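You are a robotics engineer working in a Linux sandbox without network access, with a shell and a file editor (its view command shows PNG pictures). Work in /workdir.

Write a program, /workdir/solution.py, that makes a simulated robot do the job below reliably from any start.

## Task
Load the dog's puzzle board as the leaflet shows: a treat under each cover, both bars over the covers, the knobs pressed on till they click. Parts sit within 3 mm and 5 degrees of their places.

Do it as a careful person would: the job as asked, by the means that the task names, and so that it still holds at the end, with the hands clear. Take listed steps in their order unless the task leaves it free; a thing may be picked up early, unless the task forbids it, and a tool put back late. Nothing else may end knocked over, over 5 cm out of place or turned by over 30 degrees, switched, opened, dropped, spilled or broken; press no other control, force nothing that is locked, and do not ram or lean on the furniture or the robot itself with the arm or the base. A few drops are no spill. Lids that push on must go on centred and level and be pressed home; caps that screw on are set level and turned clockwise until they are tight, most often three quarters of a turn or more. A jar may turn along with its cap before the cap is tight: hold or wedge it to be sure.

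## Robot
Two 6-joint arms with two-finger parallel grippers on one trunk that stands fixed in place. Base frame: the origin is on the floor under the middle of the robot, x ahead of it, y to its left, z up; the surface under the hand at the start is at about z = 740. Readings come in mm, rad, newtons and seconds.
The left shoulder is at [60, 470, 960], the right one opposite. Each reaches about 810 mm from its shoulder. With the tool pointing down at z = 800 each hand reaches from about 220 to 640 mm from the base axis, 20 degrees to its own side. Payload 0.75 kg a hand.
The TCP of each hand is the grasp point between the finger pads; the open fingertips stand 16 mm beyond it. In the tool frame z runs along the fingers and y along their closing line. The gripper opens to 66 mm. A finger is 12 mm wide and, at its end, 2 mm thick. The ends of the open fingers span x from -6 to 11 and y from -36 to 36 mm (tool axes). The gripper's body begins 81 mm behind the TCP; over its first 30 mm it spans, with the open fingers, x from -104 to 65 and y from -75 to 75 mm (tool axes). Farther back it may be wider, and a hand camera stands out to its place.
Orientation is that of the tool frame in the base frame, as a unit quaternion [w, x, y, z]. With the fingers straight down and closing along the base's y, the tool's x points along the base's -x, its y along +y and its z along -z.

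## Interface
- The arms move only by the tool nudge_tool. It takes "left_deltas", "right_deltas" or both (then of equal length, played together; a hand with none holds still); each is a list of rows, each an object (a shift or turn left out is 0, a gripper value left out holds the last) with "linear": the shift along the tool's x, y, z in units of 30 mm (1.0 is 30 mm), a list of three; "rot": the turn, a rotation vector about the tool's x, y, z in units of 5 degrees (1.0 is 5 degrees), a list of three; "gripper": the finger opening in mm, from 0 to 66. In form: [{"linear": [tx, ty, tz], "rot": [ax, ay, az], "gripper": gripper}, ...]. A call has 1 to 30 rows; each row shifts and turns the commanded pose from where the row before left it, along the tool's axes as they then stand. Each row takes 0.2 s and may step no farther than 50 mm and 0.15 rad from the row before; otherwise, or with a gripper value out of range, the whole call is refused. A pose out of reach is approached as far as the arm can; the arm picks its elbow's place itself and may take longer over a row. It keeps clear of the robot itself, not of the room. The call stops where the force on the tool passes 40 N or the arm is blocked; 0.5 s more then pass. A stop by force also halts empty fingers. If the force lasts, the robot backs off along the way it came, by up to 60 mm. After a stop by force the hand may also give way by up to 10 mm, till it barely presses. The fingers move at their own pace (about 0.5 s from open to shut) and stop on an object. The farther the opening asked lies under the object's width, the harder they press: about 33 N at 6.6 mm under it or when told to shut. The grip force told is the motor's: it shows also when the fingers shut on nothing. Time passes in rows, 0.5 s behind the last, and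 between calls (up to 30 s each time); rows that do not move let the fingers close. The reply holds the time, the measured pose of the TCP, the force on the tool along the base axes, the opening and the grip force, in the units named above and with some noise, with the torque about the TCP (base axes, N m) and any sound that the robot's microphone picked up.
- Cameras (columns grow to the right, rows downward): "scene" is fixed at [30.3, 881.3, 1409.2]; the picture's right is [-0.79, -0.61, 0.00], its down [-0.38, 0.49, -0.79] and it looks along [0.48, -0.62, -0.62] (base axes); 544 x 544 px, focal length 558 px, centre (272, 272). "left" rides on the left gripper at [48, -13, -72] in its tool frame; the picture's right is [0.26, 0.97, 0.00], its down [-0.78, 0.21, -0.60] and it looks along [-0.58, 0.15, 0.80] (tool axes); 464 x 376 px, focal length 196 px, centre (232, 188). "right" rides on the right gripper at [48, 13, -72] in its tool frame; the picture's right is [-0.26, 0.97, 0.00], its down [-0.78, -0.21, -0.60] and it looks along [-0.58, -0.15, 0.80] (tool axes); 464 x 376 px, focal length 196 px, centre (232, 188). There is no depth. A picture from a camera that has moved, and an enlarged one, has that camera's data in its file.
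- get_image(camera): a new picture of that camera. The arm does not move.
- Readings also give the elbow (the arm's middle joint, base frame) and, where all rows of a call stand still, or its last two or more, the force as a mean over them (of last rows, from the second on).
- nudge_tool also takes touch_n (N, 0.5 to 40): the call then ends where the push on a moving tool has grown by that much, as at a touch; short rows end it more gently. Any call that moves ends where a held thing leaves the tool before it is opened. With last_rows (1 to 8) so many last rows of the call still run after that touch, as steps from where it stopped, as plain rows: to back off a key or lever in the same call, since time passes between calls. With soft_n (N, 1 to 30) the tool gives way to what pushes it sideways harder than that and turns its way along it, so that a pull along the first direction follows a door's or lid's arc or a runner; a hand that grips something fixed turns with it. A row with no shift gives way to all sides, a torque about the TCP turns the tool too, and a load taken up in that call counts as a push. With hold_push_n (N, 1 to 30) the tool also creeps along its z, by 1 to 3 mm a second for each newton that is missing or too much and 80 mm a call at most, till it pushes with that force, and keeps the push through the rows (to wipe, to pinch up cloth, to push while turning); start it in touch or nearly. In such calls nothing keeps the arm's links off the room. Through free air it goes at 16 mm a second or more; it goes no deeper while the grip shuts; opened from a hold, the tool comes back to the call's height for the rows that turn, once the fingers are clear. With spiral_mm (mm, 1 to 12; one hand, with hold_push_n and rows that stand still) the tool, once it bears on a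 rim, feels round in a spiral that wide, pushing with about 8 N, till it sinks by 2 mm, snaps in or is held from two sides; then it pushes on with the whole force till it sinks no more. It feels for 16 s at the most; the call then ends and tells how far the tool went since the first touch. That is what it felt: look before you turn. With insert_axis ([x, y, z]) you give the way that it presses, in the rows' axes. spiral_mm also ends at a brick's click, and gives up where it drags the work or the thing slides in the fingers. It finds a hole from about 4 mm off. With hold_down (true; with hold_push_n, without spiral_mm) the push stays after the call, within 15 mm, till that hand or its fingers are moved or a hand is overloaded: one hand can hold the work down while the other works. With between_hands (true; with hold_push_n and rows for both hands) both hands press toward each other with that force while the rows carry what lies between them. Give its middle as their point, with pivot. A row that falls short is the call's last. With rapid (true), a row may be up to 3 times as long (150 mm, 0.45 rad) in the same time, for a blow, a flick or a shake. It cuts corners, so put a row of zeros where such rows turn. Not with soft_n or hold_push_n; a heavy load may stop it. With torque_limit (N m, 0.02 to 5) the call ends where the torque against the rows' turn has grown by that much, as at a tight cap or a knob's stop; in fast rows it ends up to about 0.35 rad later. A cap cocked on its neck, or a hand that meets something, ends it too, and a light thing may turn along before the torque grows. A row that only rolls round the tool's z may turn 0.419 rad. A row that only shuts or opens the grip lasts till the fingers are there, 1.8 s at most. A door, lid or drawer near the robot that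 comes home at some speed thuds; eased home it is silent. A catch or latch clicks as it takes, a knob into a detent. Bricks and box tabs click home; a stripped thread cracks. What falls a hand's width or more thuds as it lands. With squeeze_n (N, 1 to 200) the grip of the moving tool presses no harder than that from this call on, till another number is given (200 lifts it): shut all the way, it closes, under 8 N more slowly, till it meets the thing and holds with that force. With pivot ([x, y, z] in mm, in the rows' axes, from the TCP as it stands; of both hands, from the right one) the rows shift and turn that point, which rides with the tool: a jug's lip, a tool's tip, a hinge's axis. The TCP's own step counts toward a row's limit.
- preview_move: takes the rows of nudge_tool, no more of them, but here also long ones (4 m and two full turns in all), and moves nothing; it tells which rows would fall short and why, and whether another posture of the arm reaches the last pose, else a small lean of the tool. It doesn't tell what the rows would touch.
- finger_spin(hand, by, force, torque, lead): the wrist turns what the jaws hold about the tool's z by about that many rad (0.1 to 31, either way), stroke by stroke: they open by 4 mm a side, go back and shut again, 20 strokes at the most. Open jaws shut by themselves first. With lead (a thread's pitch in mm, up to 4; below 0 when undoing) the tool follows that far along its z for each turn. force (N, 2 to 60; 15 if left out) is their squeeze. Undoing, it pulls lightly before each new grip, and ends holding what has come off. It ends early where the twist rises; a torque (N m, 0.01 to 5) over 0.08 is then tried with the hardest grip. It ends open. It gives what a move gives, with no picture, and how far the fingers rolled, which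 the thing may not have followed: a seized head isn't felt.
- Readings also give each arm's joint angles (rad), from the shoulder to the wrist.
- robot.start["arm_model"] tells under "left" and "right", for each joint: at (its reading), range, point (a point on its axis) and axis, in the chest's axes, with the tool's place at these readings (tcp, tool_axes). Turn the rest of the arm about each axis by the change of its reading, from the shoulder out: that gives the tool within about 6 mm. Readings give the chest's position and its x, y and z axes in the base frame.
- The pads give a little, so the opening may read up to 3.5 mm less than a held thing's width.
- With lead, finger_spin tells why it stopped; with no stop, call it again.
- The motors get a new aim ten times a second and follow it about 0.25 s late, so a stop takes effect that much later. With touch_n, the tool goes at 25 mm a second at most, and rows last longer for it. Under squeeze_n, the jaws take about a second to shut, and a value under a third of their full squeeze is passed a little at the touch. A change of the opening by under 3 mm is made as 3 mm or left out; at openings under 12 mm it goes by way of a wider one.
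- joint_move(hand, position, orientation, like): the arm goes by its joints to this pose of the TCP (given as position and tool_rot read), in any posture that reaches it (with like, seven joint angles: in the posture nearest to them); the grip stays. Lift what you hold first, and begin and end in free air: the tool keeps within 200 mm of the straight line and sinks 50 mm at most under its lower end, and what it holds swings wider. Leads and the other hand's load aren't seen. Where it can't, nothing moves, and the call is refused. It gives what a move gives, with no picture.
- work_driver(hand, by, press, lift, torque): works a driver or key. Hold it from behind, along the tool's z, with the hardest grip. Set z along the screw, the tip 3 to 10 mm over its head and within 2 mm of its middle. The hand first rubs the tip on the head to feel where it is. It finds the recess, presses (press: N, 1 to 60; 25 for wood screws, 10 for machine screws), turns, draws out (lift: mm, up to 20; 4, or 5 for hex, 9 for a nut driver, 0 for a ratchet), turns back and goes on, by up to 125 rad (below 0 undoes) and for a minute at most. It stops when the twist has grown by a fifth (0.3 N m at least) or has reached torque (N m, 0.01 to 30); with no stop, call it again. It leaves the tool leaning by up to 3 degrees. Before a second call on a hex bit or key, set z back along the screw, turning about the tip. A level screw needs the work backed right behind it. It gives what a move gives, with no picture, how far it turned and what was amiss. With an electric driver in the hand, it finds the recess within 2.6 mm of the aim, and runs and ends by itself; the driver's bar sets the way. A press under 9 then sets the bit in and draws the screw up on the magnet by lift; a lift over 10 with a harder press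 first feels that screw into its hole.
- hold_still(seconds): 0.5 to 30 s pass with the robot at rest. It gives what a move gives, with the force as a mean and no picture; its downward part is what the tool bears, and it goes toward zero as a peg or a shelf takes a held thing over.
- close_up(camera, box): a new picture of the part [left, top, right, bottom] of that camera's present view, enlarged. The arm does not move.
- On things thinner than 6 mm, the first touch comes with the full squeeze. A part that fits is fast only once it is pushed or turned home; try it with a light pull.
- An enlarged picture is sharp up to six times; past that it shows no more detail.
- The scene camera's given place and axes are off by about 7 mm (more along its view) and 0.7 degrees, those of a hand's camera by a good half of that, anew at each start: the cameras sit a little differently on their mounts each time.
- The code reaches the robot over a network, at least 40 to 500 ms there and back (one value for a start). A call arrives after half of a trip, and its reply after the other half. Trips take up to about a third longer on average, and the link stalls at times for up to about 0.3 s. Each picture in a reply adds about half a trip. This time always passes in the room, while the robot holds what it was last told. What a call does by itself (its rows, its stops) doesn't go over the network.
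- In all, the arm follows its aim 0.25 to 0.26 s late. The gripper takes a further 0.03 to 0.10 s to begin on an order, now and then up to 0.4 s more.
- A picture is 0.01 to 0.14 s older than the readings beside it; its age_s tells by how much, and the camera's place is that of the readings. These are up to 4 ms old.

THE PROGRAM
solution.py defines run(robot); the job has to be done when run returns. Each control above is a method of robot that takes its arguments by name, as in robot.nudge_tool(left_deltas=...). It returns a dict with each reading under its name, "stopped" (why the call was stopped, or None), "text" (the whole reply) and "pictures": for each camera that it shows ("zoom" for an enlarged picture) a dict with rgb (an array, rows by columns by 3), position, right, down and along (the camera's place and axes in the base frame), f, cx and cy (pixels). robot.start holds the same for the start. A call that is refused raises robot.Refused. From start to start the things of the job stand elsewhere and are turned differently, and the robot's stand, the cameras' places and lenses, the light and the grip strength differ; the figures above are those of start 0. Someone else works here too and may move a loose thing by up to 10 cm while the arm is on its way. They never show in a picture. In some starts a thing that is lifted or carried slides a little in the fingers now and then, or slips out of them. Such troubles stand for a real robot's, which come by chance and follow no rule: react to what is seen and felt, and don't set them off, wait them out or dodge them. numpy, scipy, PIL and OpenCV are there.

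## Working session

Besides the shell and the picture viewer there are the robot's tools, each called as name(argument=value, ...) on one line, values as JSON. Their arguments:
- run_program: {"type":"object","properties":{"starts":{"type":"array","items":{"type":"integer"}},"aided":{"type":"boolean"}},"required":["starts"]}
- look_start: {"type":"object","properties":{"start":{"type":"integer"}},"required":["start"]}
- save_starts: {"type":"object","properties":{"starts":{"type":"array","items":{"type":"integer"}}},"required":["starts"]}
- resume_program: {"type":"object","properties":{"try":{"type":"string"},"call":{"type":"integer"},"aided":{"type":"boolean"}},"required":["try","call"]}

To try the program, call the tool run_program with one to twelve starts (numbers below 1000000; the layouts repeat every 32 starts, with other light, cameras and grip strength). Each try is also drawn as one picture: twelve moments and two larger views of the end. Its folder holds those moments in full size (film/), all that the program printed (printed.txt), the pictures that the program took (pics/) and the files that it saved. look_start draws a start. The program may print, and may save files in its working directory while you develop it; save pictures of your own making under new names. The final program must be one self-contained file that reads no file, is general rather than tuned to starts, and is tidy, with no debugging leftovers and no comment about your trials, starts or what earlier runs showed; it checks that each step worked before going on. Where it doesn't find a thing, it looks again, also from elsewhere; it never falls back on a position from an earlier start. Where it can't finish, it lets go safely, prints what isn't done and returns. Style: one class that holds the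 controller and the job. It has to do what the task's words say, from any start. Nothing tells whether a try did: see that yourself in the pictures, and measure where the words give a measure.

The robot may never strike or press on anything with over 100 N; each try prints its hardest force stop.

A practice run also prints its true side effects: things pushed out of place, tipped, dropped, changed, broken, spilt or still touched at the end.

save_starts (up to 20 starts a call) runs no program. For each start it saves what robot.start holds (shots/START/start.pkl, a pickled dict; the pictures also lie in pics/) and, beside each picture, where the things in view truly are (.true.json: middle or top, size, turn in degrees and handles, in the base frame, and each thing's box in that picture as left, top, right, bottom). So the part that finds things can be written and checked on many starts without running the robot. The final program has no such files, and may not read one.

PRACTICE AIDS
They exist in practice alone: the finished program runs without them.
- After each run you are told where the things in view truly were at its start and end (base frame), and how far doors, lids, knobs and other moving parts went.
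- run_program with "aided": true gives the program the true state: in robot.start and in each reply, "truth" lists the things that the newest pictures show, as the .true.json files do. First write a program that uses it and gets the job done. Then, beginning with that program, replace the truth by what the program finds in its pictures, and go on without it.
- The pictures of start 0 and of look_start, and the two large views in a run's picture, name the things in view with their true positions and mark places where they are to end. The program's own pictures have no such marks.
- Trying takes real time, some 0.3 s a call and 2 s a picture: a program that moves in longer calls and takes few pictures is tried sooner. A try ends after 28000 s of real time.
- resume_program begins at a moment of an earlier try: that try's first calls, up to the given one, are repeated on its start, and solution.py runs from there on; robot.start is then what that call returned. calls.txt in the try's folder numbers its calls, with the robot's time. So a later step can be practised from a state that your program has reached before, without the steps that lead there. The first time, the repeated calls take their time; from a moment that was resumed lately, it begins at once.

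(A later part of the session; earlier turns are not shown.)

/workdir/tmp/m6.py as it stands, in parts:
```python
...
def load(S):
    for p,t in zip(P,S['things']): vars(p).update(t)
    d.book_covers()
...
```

View /workdir/tmp/a.png

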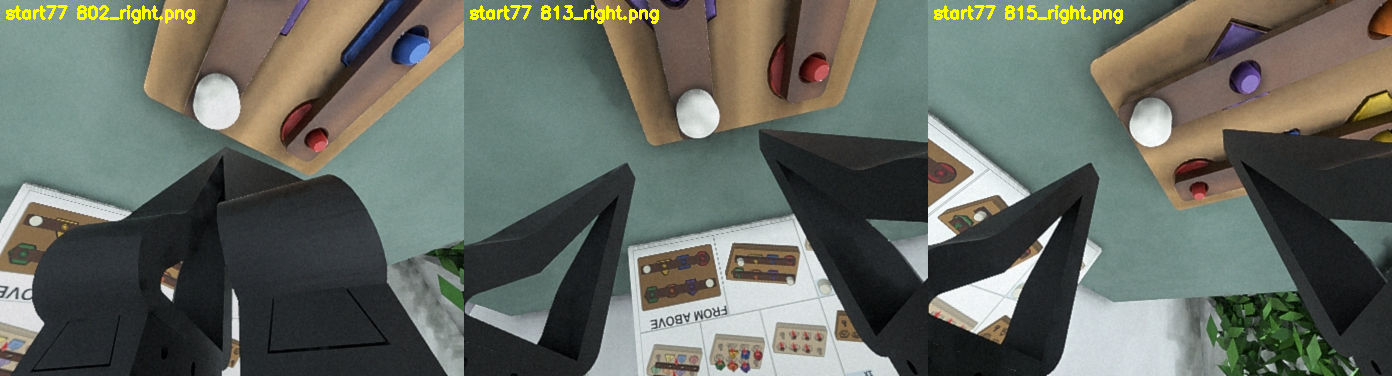

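run_program(starts=[96,97,98,99,100,101])

```text
start 96: the program ran to its end; ended at 1513 s after 792 calls; force stops 0; side effects: none; picture: runs/047_start96/film.png
truly, at the start (base frame, mm): puzzle board middle [469.0, 145.0, 775.0], turned -33.0 degrees; dog treat middle [437.0, -296.0, 752.0], turned -51.0 degrees; dog treat middle [463.0, -337.0, 752.0], turned -70.0 degrees; dog treat middle [478.0, -271.0, 752.0], turned -54.0 degrees; dog treat middle [503.0, -311.0, 752.0], turned -43.0 degrees; dog treat middle [518.0, -245.0, 752.0], turned -63.0 degrees; dog treat middle [544.0, -286.0, 752.0], turned -48.0 degrees; round cover middle [653.0, 558.0, 759.0], turned 33.0 degrees; square cover middle [771.0, 435.0, 759.0], turned 139.0 degrees; triangle cover middle [664.0, 383.0, 759.0], turned 167.0 degrees; hexagon cover middle [504.0, 640.0, 759.0], turned -110.0 degrees; oval cover middle [349.0, 434.0, 759.0], turned -105.0 degrees; pentagon cover middle [451.0, 376.0, 759.0], turned 173.0 degrees; lock bar middle [570.0, -80.0, 747.0], turned 10.0 degrees; lock bar middle [533.0, -158.0, 747.0], turned -177.0 degrees; lock knob middle [520.0, 368.0, 753.0], turned -47.0 degrees
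truly, at the end (base frame, mm): puzzle board middle [361.0, 38.0, 775.0], turned 3.0 degrees; round cover middle [259.0, -14.0, 789.0], turned -50.0 degrees; square cover middle [334.0, -9.0, 789.0], turned -86.0 degrees; triangle cover middle [405.0, -8.0, 789.0], turned 122.0 degrees; hexagon cover middle [464.0, 90.0, 789.0], turned -176.0 degrees; oval cover middle [389.0, 86.0, 789.0], turned -178.0 degrees; pentagon cover middle [312.0, 78.0, 789.0], turned 148.0 degrees; lock bar middle [353.0, 83.0, 790.0], turned -177.0 degrees; lock bar middle [370.0, -6.0, 790.0], turned 3.0 degrees; lock knob middle [243.0, 77.0, 811.0], turned -90.0 degrees; lock knob middle [480.0, -1.0, 811.0], turned -147.0 degrees; treat tray middle [491.0, -291.0, 746.0], turned -58.0 degrees
Setback: the square cover did not go in.
Setback: the bar is not where it was.
The puzzle board is loaded.

start 97: the program ran to its end; ended at 1516 s after 649 calls; force stops 0; side effects: none; picture: runs/047_start97/film.png
truly, at the start (base frame, mm): puzzle board middle [465.0, 49.0, 775.0], turned -27.0 degrees; dog treat middle [412.0, -367.0, 752.0], turned -84.0 degrees; dog treat middle [411.0, -415.0, 752.0], turned -103.0 degrees; dog treat middle [460.0, -368.0, 752.0], turned -87.0 degrees; dog treat middle [459.0, -416.0, 752.0], turned -76.0 degrees; dog treat middle [508.0, -369.0, 752.0], turned -96.0 degrees; dog treat middle [507.0, -417.0, 752.0], turned -81.0 degrees; round cover middle [614.0, 312.0, 759.0], turned -66.0 degrees; square cover middle [751.0, 341.0, 759.0], turned -109.0 degrees; triangle cover middle [480.0, 269.0, 759.0], turned -99.0 degrees; hexagon cover middle [278.0, 362.0, 759.0], turned -116.0 degrees; oval cover middle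 [505.0, 489.0, 759.0], turned -9.0 degrees; pentagon cover middle [537.0, 391.0, 759.0], turned 86.0 degrees; lock bar middle [478.0, -154.0, 747.0], turned -7.0 degrees; lock bar middle [546.0, -244.0, 747.0], turned 4.0 degrees; lock knob middle [710.0, 416.0, 753.0], turned 1.0 degrees
truly, at the end (base frame, mm): puzzle board middle [376.0, -6.0, 775.0], turned -2.0 degrees; round cover middle [269.0, -47.0, 789.0], turned -108.0 degrees; square cover middle [345.0, -50.0, 789.0], turned -92.0 degrees; triangle cover middle [421.0, -48.0, 789.0], turned -2.0 degrees; hexagon cover middle [484.0, 37.0, 789.0], turned 118.0 degrees; oval cover middle [408.0, 40.0, 789.0], turned -3.0 degrees; pentagon cover middle [329.0, 43.0, 789.0], turned 70.0 degrees; lock bar middle [374.0, 42.0, 790.0], turned 178.0 degrees; lock bar middle [380.0, -51.0, 790.0], turned -2.0 degrees; lock knob middle [490.0, -56.0, 811.0], turned -64.0 degrees; lock knob middle [262.0, 45.0, 811.0], turned -178.0 degrees; treat tray middle [460.0, -392.0, 746.0], turned -91.0 degrees
Setback: the oval cover is not where it was.
Setback: the oval cover is not where it was.
Setback: the triangle cover is not where it was.
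The puzzle board is loaded.

start 98: the program ran to its end; ended at 1594 s after 791 calls; force stops 1, the hardest at 40 N; side effects: none; picture: runs/047_start98/film.png
truly, at the start (base frame, mm): puzzle board middle [527.0, -40.0, 775.0], turned 4.0 degrees; dog treat middle [557.0, -343.0, 752.0], turned -89.0 degrees; dog treat middle [552.0, -391.0, 752.0], turned -108.0 degrees; dog treat middle [605.0, -348.0, 752.0], turned -92.0 degrees; dog treat middle [600.0, -396.0, 752.0], turned -81.0 degrees; dog treat middle [652.0, -353.0, 752.0], turned -101.0 degrees; dog treat middle [647.0, -401.0, 752.0], turned -86.0 degrees; round cover middle [555.0, 331.0, 759.0], turned -99.0 degrees; square cover middle [531.0, 500.0, 759.0], turned 94.0 degrees; triangle cover middle [773.0, 380.0, 759.0], turned -8.0 degrees; hexagon cover middle [504.0, 153.0, 759.0], turned -127.0 degrees; oval cover middle [662.0, 400.0, 759.0], turned -143.0 degrees; pentagon cover middle [419.0, 361.0, 759.0], turned 9.0 degrees; lock bar middle [614.0, -204.0, 747.0], turned 4.0 degrees; lock bar middle [768.0, -417.0, 747.0], turned -93.0 degrees; lock knob middle [481.0, 289.0, 753.0], turned -25.0 degrees
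truly, at the end (base frame, mm): puzzle board middle [358.0, 6.0, 775.0], turned 1.0 degrees; round cover middle [253.0, -42.0, 789.0], turned -162.0 degrees; square cover middle [330.0, -40.0, 789.0], turned 1.0 degrees; triangle cover middle [401.0, -42.0, 789.0], turned 121.0 degrees; hexagon cover middle [464.0, 54.0, 789.0], turned -119.0 degrees; oval cover middle [388.0, 53.0, 789.0], turned 177.0 degrees; pentagon cover middle [312.0, 54.0, 789.0], turned 1.0 degrees; lock bar middle [365.0, -40.0, 790.0], turned 1.0 degrees; lock bar middle [352.0, 52.0, 790.0], turned -179.0 degrees; lock knob middle [242.0, 51.0, 811.0], turned -72.0 degrees; lock knob middle [475.0, -38.0, 811.0], turned -177.0 degrees; treat tray middle [602.0, -372.0, 746.0], turned -96.0 degrees
Setback: the right arm was stopped: stopped in row 24 (right hand): the force on the tool passed its limit at 40 N (the readings are from after the stop); the commanded pose is now the measured one.
Setback: the round cover is not where it was.
The puzzle board is loaded.

start 99: the program ran to its end; ended at 1406 s after 714 calls; force stops 0; side effects: none; picture: runs/047_start99/film.png
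truly, at the start (base frame, mm): puzzle board middle [540.0, 58.0, 775.0], turned -90.0 degrees; dog treat middle [482.0, -292.0, 752.0], turned -96.0 degrees; dog treat middle [472.0, -339.0, 752.0], turned -115.0 degrees; dog treat middle [529.0, -303.0, 752.0], turned -99.0 degrees; dog treat middle [519.0, -350.0, 752.0], turned -88.0 degrees; dog treat middle [576.0, -314.0, 752.0], turned -108.0 degrees; dog treat middle [565.0, -360.0, 752.0], turned -93.0 degrees; round cover middle [593.0, 299.0, 759.0], turned -101.0 degrees; square cover middle [447.0, 362.0, 759.0], turned -115.0 degrees; triangle cover middle [543.0, 429.0, 759.0], turned 20.0 degrees; hexagon cover middle [653.0, 452.0, 759.0], turned -150.0 degrees; oval cover middle [490.0, 562.0, 759.0], turned 169.0 degrees; pentagon cover middle [341.0, 467.0, 759.0], turned 153.0 degrees; lock bar middle [503.0, -139.0, 747.0], turned 175.0 degrees; lock bar middle [555.0, -200.0, 747.0], turned 180.0 degrees; lock knob middle [752.0, 377.0, 753.0], turned 79.0 degrees
truly, at the end (base frame, mm): puzzle board middle [364.0, 25.0, 775.0], turned 5.0 degrees; round cover middle [263.0, -30.0, 789.0], turned -159.0 degrees; square cover middle [417.0, 255.0, 759.0], turned -118.0 degrees; triangle cover middle [543.0, 429.0, 759.0], turned 20.0 degrees; hexagon cover middle [654.0, 449.0, 759.0], turned -150.0 degrees; oval cover middle [490.0, 562.0, 759.0], turned 169.0 degrees; pentagon cover middle [311.0, 68.0, 789.0], turned 77.0 degrees; lock bar middle [503.0, -139.0, 747.0], turned 175.0 degrees; lock bar middle [555.0, -200.0, 747.0], turned 180.0 degrees; lock knob middle [752.0, 377.0, 753.0], turned 79.0 degrees; treat tray middle [524.0, -326.0, 746.0], turned -103.0 degrees
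Setback: the oval cover is not where it was.
Setback: the oval cover is not where it was.
Setback: the oval cover is not where it was.
Setback: the left arm fell short.
Setback: the left arm fell short.
Setback: the left arm fell short.
Setback: the left arm fell short.
Setback: the left arm fell short.
Setback: the left arm fell short.
Setback: the left arm fell short.
Setback: the left arm fell short.
Setback: the left arm fell short.
Setback: the left arm fell short.
Setback: the left arm fell short.
Setback: the left arm fell short.
Setback: the left arm fell short.
Setback: the left arm fell short.
Setback: the left arm fell short.
Setback: the left arm fell short.
Setback: the left arm fell short.
Setback: the left arm fell short.
Setback: the left arm fell short.
Setback: the left arm fell short.
Setback: the left arm fell short.
Setback: the left arm fell short.
Setback: the left arm fell short.
Setback: the left arm fell short.
Setback: the left arm fell short.
Setback: the left arm fell short.
Setback: the left arm fell short.
Setback: the left arm fell short.
Setback: the left arm fell short.
Setback: the left arm fell short.
Setback: the left arm fell short.
Setback: the left arm fell short.
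Setback: the left arm fell short.
Setback: the left arm fell short.
Setback: the left arm fell short.
Setback: the left arm fell short.
Setback: the left arm fell short.
Setback: the left arm fell short.
Setback: the left arm fell short.
Setback: the left arm fell short.
Setback: the left arm fell short.
Setback: the left arm fell short.
Setback: the left arm fell short.
Setback: the left arm fell short.
Not fitted: square cover, triangle cover, oval cover, hexagon cover, bar, bar, knob, knob.

start 100: the program ran to its end; ended at 1086 s after 622 calls; force stops 0; side effects: none; picture: runs/047_start100/film.png
truly, at the start (base frame, mm): puzzle board middle [398.0, -10.0, 775.0], turned 107.0 degrees; dog treat middle [408.0, -413.0, 752.0], turned -86.0 degrees; dog treat middle [406.0, -461.0, 752.0], turned -105.0 degrees; dog treat middle [456.0, -416.0, 752.0], turned -89.0 degrees; dog treat middle [454.0, -464.0, 752.0], turned -78.0 degrees; dog treat middle [504.0, -418.0, 752.0], turned -98.0 degrees; dog treat middle [501.0, -466.0, 752.0], turned -83.0 degrees; round cover middle [517.0, 356.0, 759.0], turned 164.0 degrees; square cover middle [409.0, 376.0, 759.0], turned -67.0 degrees; triangle cover middle [579.0, 221.0, 759.0], turned 39.0 degrees; hexagon cover middle [386.0, 289.0, 759.0], turned -154.0 degrees; oval cover middle [749.0, 312.0, 759.0], turned 103.0 degrees; pentagon cover middle [648.0, 481.0, 759.0], turned -82.0 degrees; lock bar middle [639.0, -83.0, 747.0], turned -108.0 degrees; lock bar middle [394.0, -288.0, 747.0], turned -177.0 degrees; lock knob middle [592.0, 340.0, 753.0], turned -90.0 degrees
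truly, at the end (base frame, mm): puzzle board middle [299.0, 7.0, 775.0], turned 89.0 degrees; round cover middle [343.0, -99.0, 789.0], turned 60.0 degrees; square cover middle [345.0, -22.0, 789.0], turned 179.0 degrees; triangle cover middle [349.0, 57.0, 789.0], turned -31.0 degrees; hexagon cover middle [255.0, 114.0, 789.0], turned 149.0 degrees; oval cover middle [254.0, 37.0, 789.0], turned -91.0 degrees; pentagon cover middle [256.0, -40.0, 789.0], turned -127.0 degrees; lock bar middle [345.0, 12.0, 790.0], turned 89.0 degrees; lock bar middle [252.0, 3.0, 790.0], turned -90.0 degrees; lock knob middle [347.0, 123.0, 811.0], turned -149.0 degrees; lock knob middle [251.0, -108.0, 811.0], turned -6.0 degrees; treat tray middle [455.0, -440.0, 746.0], turned -93.0 degrees
The puzzle board is loaded.

start 101: the program ran to its end; ended at 1056 s after 588 calls; force stops 0; side effects: none; picture: runs/047_start101/film.png
truly, at the start (base frame, mm): puzzle board middle [451.0, -33.0, 775.0], turned -76.0 degrees; dog treat middle [596.0, -439.0, 752.0], turned -52.0 degrees; dog treat middle [621.0, -480.0, 752.0], turned -71.0 degrees; dog treat middle [637.0, -414.0, 752.0], turned -55.0 degrees; dog treat middle [662.0, -455.0, 752.0], turned -44.0 degrees; dog treat middle [678.0, -389.0, 752.0], turned -64.0 degrees; dog treat middle [703.0, -430.0, 752.0], turned -49.0 degrees; round cover middle [604.0, 228.0, 759.0], turned 103.0 degrees; square cover middle [479.0, 250.0, 759.0], turned 149.0 degrees; triangle cover middle [348.0, 211.0, 759.0], turned 164.0 degrees; hexagon cover middle [431.0, 401.0, 759.0], turned 142.0 degrees; oval cover middle [610.0, 396.0, 759.0], turned 175.0 degrees; pentagon cover middle [619.0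, 487.0, 759.0], turned -84.0 degrees; lock bar middle [565.0, -235.0, 747.0], turned 0.0 degrees; lock bar middle [462.0, -294.0, 747.0], turned -179.0 degrees; lock knob middle [673.0, 176.0, 753.0], turned 10.0 degrees
truly, at the end (base frame, mm): puzzle board middle [324.0, -10.0, 775.0], turned -97.0 degrees; round cover middle [290.0, 100.0, 789.0], turned 113.0 degrees; square cover middle [281.0, 25.0, 789.0], turned 83.0 degrees; triangle cover middle [270.0, -55.0, 789.0], turned 143.0 degrees; hexagon cover middle [356.0, -120.0, 789.0], turned 23.0 degrees; oval cover middle [366.0, -46.0, 789.0], turned 84.0 degrees; pentagon cover middle [376.0, 27.0, 789.0], turned -169.0 degrees; lock bar middle [370.0, -10.0, 790.0], turned 83.0 degrees; lock bar middle [275.0, -10.0, 790.0], turned -96.0 degrees; lock knob middle [264.0, -120.0, 811.0], turned -26.0 degrees; lock knob middle [383.0, 99.0, 811.0], turned 20.0 degrees
The puzzle board is loaded.
```

```bash
cd /workdir; ls runs/047_start99 runs/047_start99/film; ls runs/047_start99/pics | tail -30; wc -l runs/047_start99/calls.txt; sed -n 440,560p runs/047_start99/calls.txt | cut -c1-120 | paste - - - ; cat dev/base.py dev/tail_job.py dev/resume.py
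```

```text
runs/047_start99:
calls.txt
film
film.png
pics
printed.txt
solution.py

runs/047_start99/film:
00_0s.png
01_43s.png
02_90s.png
03_138s.png
04_232s.png
05_331s.png
06_465s.png
07_646s.png
08_889s.png
09_1043s.png
10_1219s.png
11_1406s.png
628_left.json
628_left.png
630_left.json
630_left.png
632_left.json
632_left.png
642_left.json
642_left.png
644_left.json
644_left.png
647_left.json
647_left.png
651_left.json
651_left.png
653_left.json
653_left.png
655_left.json
655_left.png
657_left.json
657_left.png
659_left.json
659_left.png
661_left.json
661_left.png
664_left.json
664_left.png
666_left.json
666_left.png
673_left.json
673_left.png
714 runs/047_start99/calls.txt
440 878.2 s nudge_tool	441 879.8 s nudge_tool	442 886.5 s nudge_tool
443 888.9 s nudge_tool	444 889.0 s get_image	445 892.9 s nudge_tool
446 893.0 s get_image	447 896.8 s nudge_tool	448 896.9 s get_image
449 906.5 s nudge_tool	450 907.5 s nudge_tool	451 907.6 s get_image
452 909.3 s nudge_tool	453 909.4 s get_image	454 910.5 s nudge_tool
455 911.8 s nudge_tool	456 913.0 s nudge_tool	457 914.0 s nudge_tool
458 915.0 s nudge_tool	459 916.0 s nudge_tool	460 917.0 s nudge_tool
461 918.0 s nudge_tool	462 919.0 s nudge_tool	463 921.9 s nudge_tool
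464 924.1 s nudge_tool	465 924.2 s get_image	466 930.4 s nudge_tool
467 930.5 s get_image	468 932.3 s nudge_tool	469 932.4 s get_image
470 934.0 s nudge_tool	471 935.4 s nudge_tool	472 936.4 s nudge_tool
473 937.8 s nudge_tool	474 939.2 s nudge_tool	475 940.1 s nudge_tool
476 941.3 s nudge_tool	477 943.6 s nudge_tool	478 945.8 s nudge_tool
479 947.2 s nudge_tool	480 947.3 s get_image	481 952.1 s nudge_tool
482 952.2 s get_image	483 954.8 s nudge_tool	484 956.0 s nudge_tool
485 956.1 s get_image	486 957.8 s nudge_tool	487 959.2 s nudge_tool
488 960.5 s nudge_tool	489 961.7 s nudge_tool	490 963.1 s nudge_tool
491 964.1 s nudge_tool	492 965.1 s nudge_tool	493 966.1 s nudge_tool
494 967.1 s nudge_tool	495 969.0 s nudge_tool	496 971.0 s nudge_tool
497 972.2 s nudge_tool	498 972.3 s get_image	499 977.5 s nudge_tool
500 977.6 s get_image	501 983.4 s nudge_tool	502 984.4 s nudge_tool
503 984.5 s get_image	504 987.5 s nudge_tool	505 988.5 s nudge_tool
506 988.6 s get_image	507 992.5 s nudge_tool	508 992.6 s get_image
509 996.8 s nudge_tool	510 996.9 s get_image	511 1004.0 s nudge_tool
512 1004.1 s get_image	513 1008.3 s nudge_tool	514 1008.4 s get_image
515 1012.3 s nudge_tool	516 1012.4 s get_image	517 1024.3 s nudge_tool
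518 1025.4 s nudge_tool	519 1025.5 s get_image	520 1027.2 s nudge_tool
521 1027.3 s get_image	522 1028.6 s nudge_tool	523 1030.0 s nudge_tool
524 1031.4 s nudge_tool	525 1032.6 s nudge_tool	526 1033.8 s nudge_tool
527 1034.9 s nudge_tool	528 1037.1 s nudge_tool	529 1037.2 s get_image
530 1043.1 s nudge_tool	531 1043.2 s get_image	532 1044.6 s nudge_tool
533 1044.7 s get_image	534 1046.0 s nudge_tool	535 1047.0 s nudge_tool
536 1048.1 s nudge_tool	537 1049.5 s nudge_tool	538 1050.5 s nudge_tool
539 1051.3 s nudge_tool	540 1052.3 s nudge_tool	541 1054.5 s nudge_tool
542 1057.5 s nudge_tool	543 1058.5 s nudge_tool	544 1058.6 s get_image
545 1063.7 s nudge_tool	546 1063.8 s get_image	547 1070.7 s nudge_tool
548 1071.5 s nudge_tool	549 1072.5 s nudge_tool	550 1072.6 s get_image
551 1075.4 s nudge_tool	552 1076.4 s nudge_tool	553 1076.6 s get_image
554 1080.6 s nudge_tool	555 1081.0 s get_image	556 1084.6 s nudge_tool
557 1084.7 s get_image	558 1090.4 s nudge_tool	559 1090.5 s get_image
560 1094.2 s nudge_tool		


import pickle, time, traceback
LOG=open('log.txt','w')
def log(*a): print(*a,file=LOG,flush=True)
_track=track
def dg(t): return np.r_[t[:3],t[3:]/DEGREE]
class Spy:
    def __enter__(s):
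        global track
        s.fits=[]; s.old=track
        def spy(*a,**k):
            f=s.old(*a,**k); f.guess,f.kind,f.screens=a[2],a[1],a[5] if len(a)>5 else (); s.fits.append(f); return f
        track=spy; return s.fits
    def __exit__(s,*a):
        global track
        track=s.old
class Eye:
    def __init__(s,robot): s.robot=robot; s.truth=None
    def __getattr__(s,k): return getattr(s.robot,k)
    def get_image(s,**k):
        r=s.robot.get_image(**k); s.truth=r.get('truth'); return r
class Dev(PuzzleLoader):
    views=[]; n=0; marks=[]
    def index(self,thing): return [p is thing for p in [self.board]+self.parts].index(True)
    def call(self,control,**k):
        self.n+=1; r=super().call(control,**k)
        extra=[l for l in r['text'].split('\n') if l.strip() and not l.startswith(('left_','right_','chest','t:','stops so far','stopped in','truth')) and 'joints allow a turn' not in l]
        if r['stopped'] or extra: log(f'   [{self.n}] TEXT',(r['stopped'] or '').split(';')[0],'|',' | '.join(extra)[:300])
        return r
    def look(self,arm):
        self.n+=1; v=super().look(arm); v.n=self.n
        self.views.append(dict(n=self.n,hand=arm.hand,q=v.q,gap=v.gap,focal=v.focal,centre=v.centre,lens=v.lens,t=self.reply['t'],fits=[],truth=self.robot.truth,
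            things=[(p.name,p.pose,p.seat) for p in [self.board]+self.parts])); return v
    def calibrate(self,sightings):
        ok=super().calibrate(sightings)
        log('calib',ok,len(sightings),self.table,np.array([norm(s.weight@to_twist(s.camera@inv(self.tool(s.view.arm,s.view.q)@s.view.arm.mount@s.view.lens)@self.board.pose)) for s in sightings]))
        return ok
    def survey(self):
        r=super().survey()
        for p in [self.board]+self.parts: log(p.name,None if p.pose is None else (p.pose[:3,3],round(heading(p.pose)/DEGREE,1)))
        return r
    def note(self,thing,f):
        self.views[-1]['fits'].append((self.index(thing),f.guess,f.pose,None,[(p.name,p.pose) for p in f.screens]))
    def refit(self,views,thing,*more,**kw):
        with Spy() as fits: ok=super().refit(views,thing,*more,**kw)
        f=max(fits,key=lambda f:f.score); self.note(thing,f)
        log(f'   [{views[-1].n}] refit {thing.name} {ok} score {f.score:.2f} share {f.share:.2f} n{len(fits)} moved',dg(to_twist(inv(f.guess)@f.pose)),f'z {f.pose[2,3]-self.table:.1f}')
        if kw.get('looks'): log('   RESULT',thing.name,dg(to_twist(inv(f.guess)@f.pose)),f'{f.score:.2f}')
        return ok
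    def gauge(self,arm,view,**k):
        u=arm.hold
        with Spy() as fits: super().gauge(arm,view,**k)
        slid=np.allclose(self.tool(arm)@arm.hold,fits[1].pose)
        off=lambda f: dg(to_twist(shift(*-PAD)@inv(self.tool(arm))@f.pose@inv(u)@shift(*PAD)))
        self.note(arm.held,fits[slid])
        log(f'   [{view.n}] gauge','SLID' if slid else '',arm.held.name,*[f'{f.score:.2f} {off(f)}' for f in fits[:2]])
    def trim(self,arm,goal,point,pace=4.):
        e=lambda: np.r_[carry(goal,point)-carry(self.tool(arm),point),to_twist(goal@inv(self.tool(arm)))[3:]/DEGREE]
        a=e(); super().trim(arm,goal,point,pace)
        log(f'      [{self.n}] trim',a,'->',e(),'F',arm.force.round())
    def glide(self,arm,goals,pace=25.):
        super().glide(arm,goals,pace)
        log(f'      [{self.n}] glide {arm.hand} to',goals[-1][:3,3],'miss',goals[-1][:3,3]-self.tool(arm)[:3,3],'q',arm.q)
    def push(self,arm,force,*a,**k):
        b=self.tool(arm); super().push(arm,force,*a,**k); log(f'   [{self.n}] PUSH {force} moved',self.tool(arm)[:3,3]-b[:3,3],'clicked',self.pressed and self.pressed.clicked)
    def grip(self,arm,gap,squeeze=200):
        b=self.tool(arm); super().grip(arm,gap,squeeze); log(f'      [{self.n}] grip {gap} -> {arm.gap}',self.reply[arm.hand+'_finger_force'],'moved',self.tool(arm)[:3,3]-b[:3,3])
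    def approach(self,arm,thing,grasp,gap,above):
        log(f'[{self.n}] APPROACH {thing.name} {arm.hand} at',thing.pose[:3,3],f'{heading(thing.pose)/DEGREE:.0f} tilt {tilt(thing.pose)/DEGREE:.0f} lean {180-tilt(grasp)/DEGREE:.0f} gap {gap} t {self.reply["t"]}')
        super().approach(arm,thing,grasp,gap,above); log('   arrived',dg(to_twist(inv(thing.pose@grasp)@self.tool(arm))))
    def fit(self,arm,seat):
        log(f'[{self.n}] FIT {arm.held.name} {arm.hand}',seat[:3,3],f'lean {180-tilt(arm.hold)/DEGREE:.0f}')
        super().fit(arm,seat)
    def let_go(self,arm,*a):
        p=arm.held
        if p.seat is not None: log('   letgo',p.name,dg(to_twist(inv(self.board.pose@p.seat)@self.tool(arm)@arm.hold)))
        super().let_go(arm,*a)
    def set_down(self,arm): log(f'[{self.n}] SETDOWN',arm.held.name); super().set_down(arm)
    def search(self,part):
        log(f'[{self.n}] SEARCH',part.name,part.last,part.looks); before=[p.pose is None for p in self.parts]
        super().search(part)
        for p,b in zip(self.parts,before):
            if b!=(p.pose is None): log('   FOUND' if b else '   FORGOT',p.name,b and (p.pose[:3,3],round(heading(p.pose)/DEGREE),round(tilt(p.pose)/DEGREE)))
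    def notice_treats(self,view):
        with Spy() as fits: r=super().notice_treats(view)
        for f in fits:
            if f.score>.7: log(f'   [{view.n}] WELL',(inv(self.board.pose)@f.guess)[:2,3],f'score {f.score:.2f} share {f.share:.2f}',dg(to_twist(inv(f.guess)@f.pose)))
        return r
    def choose_drag(self,thing):
        p=super().choose_drag(thing); log('DRAG',thing.name,thing.pose[:3,3],round(heading(thing.pose)/DEGREE),round(float(self.remoteness(thing,*np.atleast_1d(*flat(thing.pose)),self.room(thing))[0])),p and (p.path[0][:2,3],p.path[-1][:2,3]-p.path[0][:2,3],p.end[:2,3],round(heading(p.end)/DEGREE))); return p
    def persist(self,turns,step,*arguments):
        def wrapped(*a):
            self.marks.append((self.n,pickle.dumps(self.state())))
            try: return step(*a)
            except RuntimeError as e: log(f'[{self.n}] SETBACK',e); raise
        return super().persist(turns,wrapped,*arguments)
    def state(self):
        P=[self.board]+self.parts
        return dict(arms=[{**vars(a),'held':a.held and self.index(a.held)} for a in self.arms],table=self.table,bare=np.packbits(self.bare),things=[{k:v for k,v in vars(p).items() if k!='kind'} for p in P])
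    def restore(self,S):
        P=[self.board]+self.parts
        for p,t in zip(P,S['things']): vars(p).update(t)
        for a,o in zip(self.arms,S['arms']): vars(a).update(o); a.held=a.held and P[a.held]
        self.table=S['table']; self.bare=np.unpackbits(S['bare'])[:self.bare.size].reshape(self.bare.shape).copy()
        self.book_covers()

def begin(robot,cls=None):
    np.set_printoptions(precision=1,suppress=True,linewidth=250,floatmode='fixed')
    if RESUME:
        import base64,zlib
        states,model=pickle.loads(zlib.decompress(base64.b64decode(RESUME)))
        robot.start.setdefault('arm_model',model)
    d=(cls or Dev)(Eye(robot))
    if RESUME:
        n,S=min(states,key=lambda s:sum(norm(a.q-o['q']) for a,o in zip(d.arms,pickle.loads(s[1])['arms'])))
        d.n=n; d.restore(pickle.loads(S)); d.survey=lambda:True
        if any(p.grasps for p in d.parts): d.draw_board=lambda:True
    return d
def end(d): pickle.dump(dict(views=d.views,marks=d.marks,state=d.state()),open('log.pkl','wb'))
_centre=PuzzleLoader.centre
def centre(self,treat,off): log(f'[{self.n}] CENTRE',treat.seat[:2,3],dg(off)); _centre(self,treat,off)
Dev.centre=centre
def run(robot):
    d=begin(robot); t=time.process_time()
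    try: d.work()
    except Exception as e: print('ERR',traceback.format_exc()[-900:]); log('ERR',e)
    print('cpu',round(time.process_time()-t),'t',d.reply['t'],'fitted',sum(p.seat is not None for p in d.parts))
    end(d)
import sys,pickle,zlib,base64
# usage: resume.py RUN n [RUN n ...] (the last mark at or before n) | resume.py none
if sys.argv[1]=='none': open('dev/state.py','w').write('\nRESUME=None\n'); sys.exit()
model=pickle.load(open('shots/0/start.pkl','rb'))['arm_model']; states=[]
for run,at in zip(sys.argv[1::2],sys.argv[2::2]):
    L=pickle.load(open(f'runs/{run}/log.pkl','rb'))
    states.append([m for m in L['marks'] if m[0]<=int(at)][-1]); print(run,'resume at call',states[-1][0])
open('dev/state.py','w').write('\nRESUME=%r\n'%base64.b64encode(zlib.compress(pickle.dumps((states,model)))).decode())
```

View /workdir/runs/047_start99/film.png

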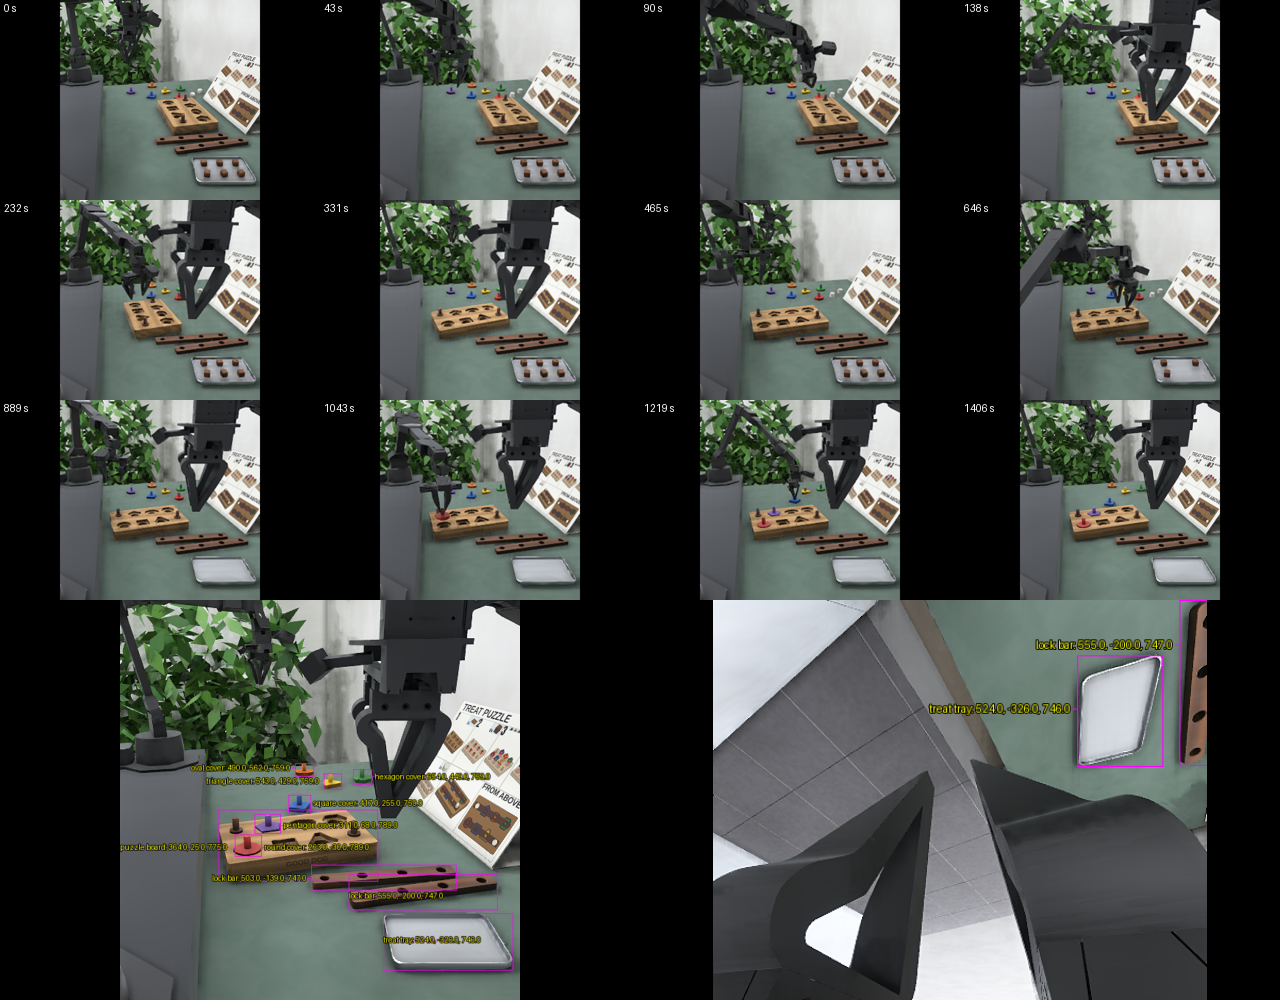

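```bash
cd /workdir && sed -n 560,714p runs/047_start99/calls.txt | cut -c1-60 | paste - - - - - | cut -c1-200; python3 - <<'EOF'
import glob,cv2,numpy as np,json
fs=sorted(glob.glob('runs/047_start99/pics/*.png'),key=lambda f:int(f.split('/')[-1].split('_')[0]))[-16:]
ims=[]
for f in fs:
    im=cv2.resize(cv2.imread(f),(348,282)); cv2.putText(im,f.split('/')[-1],(5,18),0,.55,(0,255,255),2); ims.append(im)
    j=json.load(open(f[:-4]+'.json')); print(f.split('/')[-1],j['position'],j['along'])
cv2.imwrite('tmp/a.png',np.vstack([np.hstack(ims[k:k+4]) for k in range(0,16,4)]))
EOF
```

```text
560 1094.2 s nudge_tool	561 1094.3 s get_image	562 1097.9 s nudge_tool	563 1098.1 s get_image	564 1109.1 s nudge_tool
565 1110.1 s nudge_tool	566 1110.2 s get_image	567 1112.1 s nudge_tool	568 1112.2 s get_image	569 1114.0 s nudge_tool
570 1115.4 s nudge_tool	571 1116.8 s nudge_tool	572 1118.3 s nudge_tool	573 1119.3 s nudge_tool	574 1120.3 s nudge_tool
575 1122.6 s nudge_tool	576 1122.7 s get_image	577 1128.0 s nudge_tool	578 1128.0 s get_image	579 1129.4 s nudge_tool
580 1129.6 s get_image	581 1130.8 s nudge_tool	582 1132.0 s nudge_tool	583 1133.2 s nudge_tool	584 1134.3 s nudge_tool
585 1135.1 s nudge_tool	586 1135.9 s nudge_tool	587 1138.1 s nudge_tool	588 1141.1 s nudge_tool	589 1142.1 s nudge_tool
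590 1142.2 s get_image	591 1146.8 s nudge_tool	592 1146.9 s get_image	593 1153.2 s nudge_tool	594 1154.3 s nudge_tool
595 1154.5 s get_image	596 1157.0 s nudge_tool	597 1158.0 s nudge_tool	598 1158.1 s get_image	599 1162.2 s nudge_tool
600 1162.3 s get_image	601 1166.2 s nudge_tool	602 1166.3 s get_image	603 1171.7 s nudge_tool	604 1171.8 s get_image
605 1175.9 s nudge_tool	606 1176.0 s get_image	607 1179.5 s nudge_tool	608 1179.5 s get_image	609 1189.1 s nudge_tool
610 1190.1 s nudge_tool	611 1190.2 s get_image	612 1192.0 s nudge_tool	613 1192.1 s get_image	614 1193.4 s nudge_tool
615 1194.8 s nudge_tool	616 1196.2 s nudge_tool	617 1197.6 s nudge_tool	618 1198.7 s nudge_tool	619 1200.9 s nudge_tool
620 1201.0 s get_image	621 1206.3 s nudge_tool	622 1207.1 s joint_move	623 1209.6 s nudge_tool	624 1210.4 s joint_move
625 1212.8 s nudge_tool	626 1213.8 s joint_move	627 1219.4 s nudge_tool	628 1220.3 s joint_move	629 1225.3 s nudge_tool
630 1226.2 s joint_move	631 1230.6 s nudge_tool	632 1231.5 s joint_move	633 1236.5 s nudge_tool	634 1238.0 s nudge_tool
635 1238.8 s nudge_tool	636 1239.8 s nudge_tool	637 1242.0 s nudge_tool	638 1244.6 s nudge_tool	639 1245.5 s joint_move
640 1247.5 s nudge_tool	641 1248.3 s joint_move	642 1252.9 s nudge_tool	643 1253.8 s joint_move	644 1256.4 s nudge_tool
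645 1257.2 s joint_move	646 1261.5 s nudge_tool	647 1262.3 s joint_move	648 1264.9 s nudge_tool	649 1265.8 s joint_move
650 1268.4 s nudge_tool	651 1269.2 s joint_move	652 1273.9 s nudge_tool	653 1274.7 s joint_move	654 1278.2 s nudge_tool
655 1279.0 s joint_move	656 1282.2 s nudge_tool	657 1283.1 s joint_move	658 1286.3 s nudge_tool	659 1287.2 s joint_move
660 1290.9 s nudge_tool	661 1291.7 s joint_move	662 1294.7 s nudge_tool	663 1295.6 s joint_move	664 1298.4 s nudge_tool
665 1299.2 s joint_move	666 1301.7 s nudge_tool	667 1302.5 s joint_move	668 1305.3 s nudge_tool	669 1306.2 s joint_move
670 1308.4 s nudge_tool	671 1309.3 s joint_move	672 1312.5 s nudge_tool	673 1313.3 s joint_move	674 1317.2 s nudge_tool
675 1318.0 s joint_move	676 1321.2 s nudge_tool	677 1322.1 s joint_move	678 1324.5 s nudge_tool	679 1325.4 s joint_move
680 1327.8 s nudge_tool	681 1328.6 s joint_move	682 1332.2 s nudge_tool	683 1333.1 s joint_move	684 1336.7 s nudge_tool
685 1337.6 s joint_move	686 1340.2 s nudge_tool	687 1341.0 s joint_move	688 1344.7 s nudge_tool	689 1345.5 s joint_move
690 1351.5 s nudge_tool	691 1352.4 s joint_move	692 1356.0 s nudge_tool	693 1356.8 s joint_move	694 1359.3 s nudge_tool
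695 1360.1 s joint_move	696 1363.4 s nudge_tool	697 1364.2 s joint_move	698 1368.4 s nudge_tool	699 1369.3 s joint_move
700 1372.5 s nudge_tool	701 1373.4 s joint_move	702 1378.0 s nudge_tool	703 1378.8 s joint_move	704 1382.1 s nudge_tool
705 1382.9 s joint_move	706 1385.4 s nudge_tool	707 1386.2 s joint_move	708 1390.2 s nudge_tool	709 1391.1 s joint_move
710 1397.1 s nudge_tool	711 1398.0 s joint_move	712 1401.8 s nudge_tool	713 1402.7 s joint_move	714 1406.3 s nudge_tool
620_left.png [299.0, 451.7, 892.5] [0.5373, 0.201, -0.8191]
628_left.png [298.4, 454.0, 911.5] [0.5297, 0.1902, -0.8266]
630_left.png [284.1, 93.0, 917.7] [0.3063, -0.423, -0.8528]
632_left.png [284.9, 96.0, 893.6] [0.3067, -0.4255, -0.8513]
642_left.png [323.4, 88.6, 920.9] [-0.1361, -0.5065, -0.8515]
644_left.png [276.5, 56.4, 920.8] [0.5795, -0.055, -0.8132]
647_left.png [464.6, 516.6, 925.9] [0.1658, 0.6158, -0.7703]
651_left.png [509.7, 499.5, 995.6] [-0.0774, 0.6168, -0.7834]
653_left.png [443.5, 539.5, 1002.1] [0.5111, 0.2142, -0.8324]
655_left.png [455.1, 609.2, 1003.6] [0.3663, -0.3903, -0.8447]
657_left.png [433.7, 606.8, 1001.9] [0.4046, -0.36, -0.8407]
659_left.png [432.3, 528.2, 998.7] [0.4475, 0.3354, -0.829]
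661_left.png [488.8, 499.7, 995.4] [-0.029, 0.6127, -0.7898]
664_left.png [389.5, 343.1, 921.2] [0.6724, 0.1674, -0.7211]
666_left.png [387.4, 345.4, 876.9] [0.6749, 0.1701, -0.718]
673_left.png [389.3, 345.7, 895.6] [0.6747, 0.1636, -0.7197]
```

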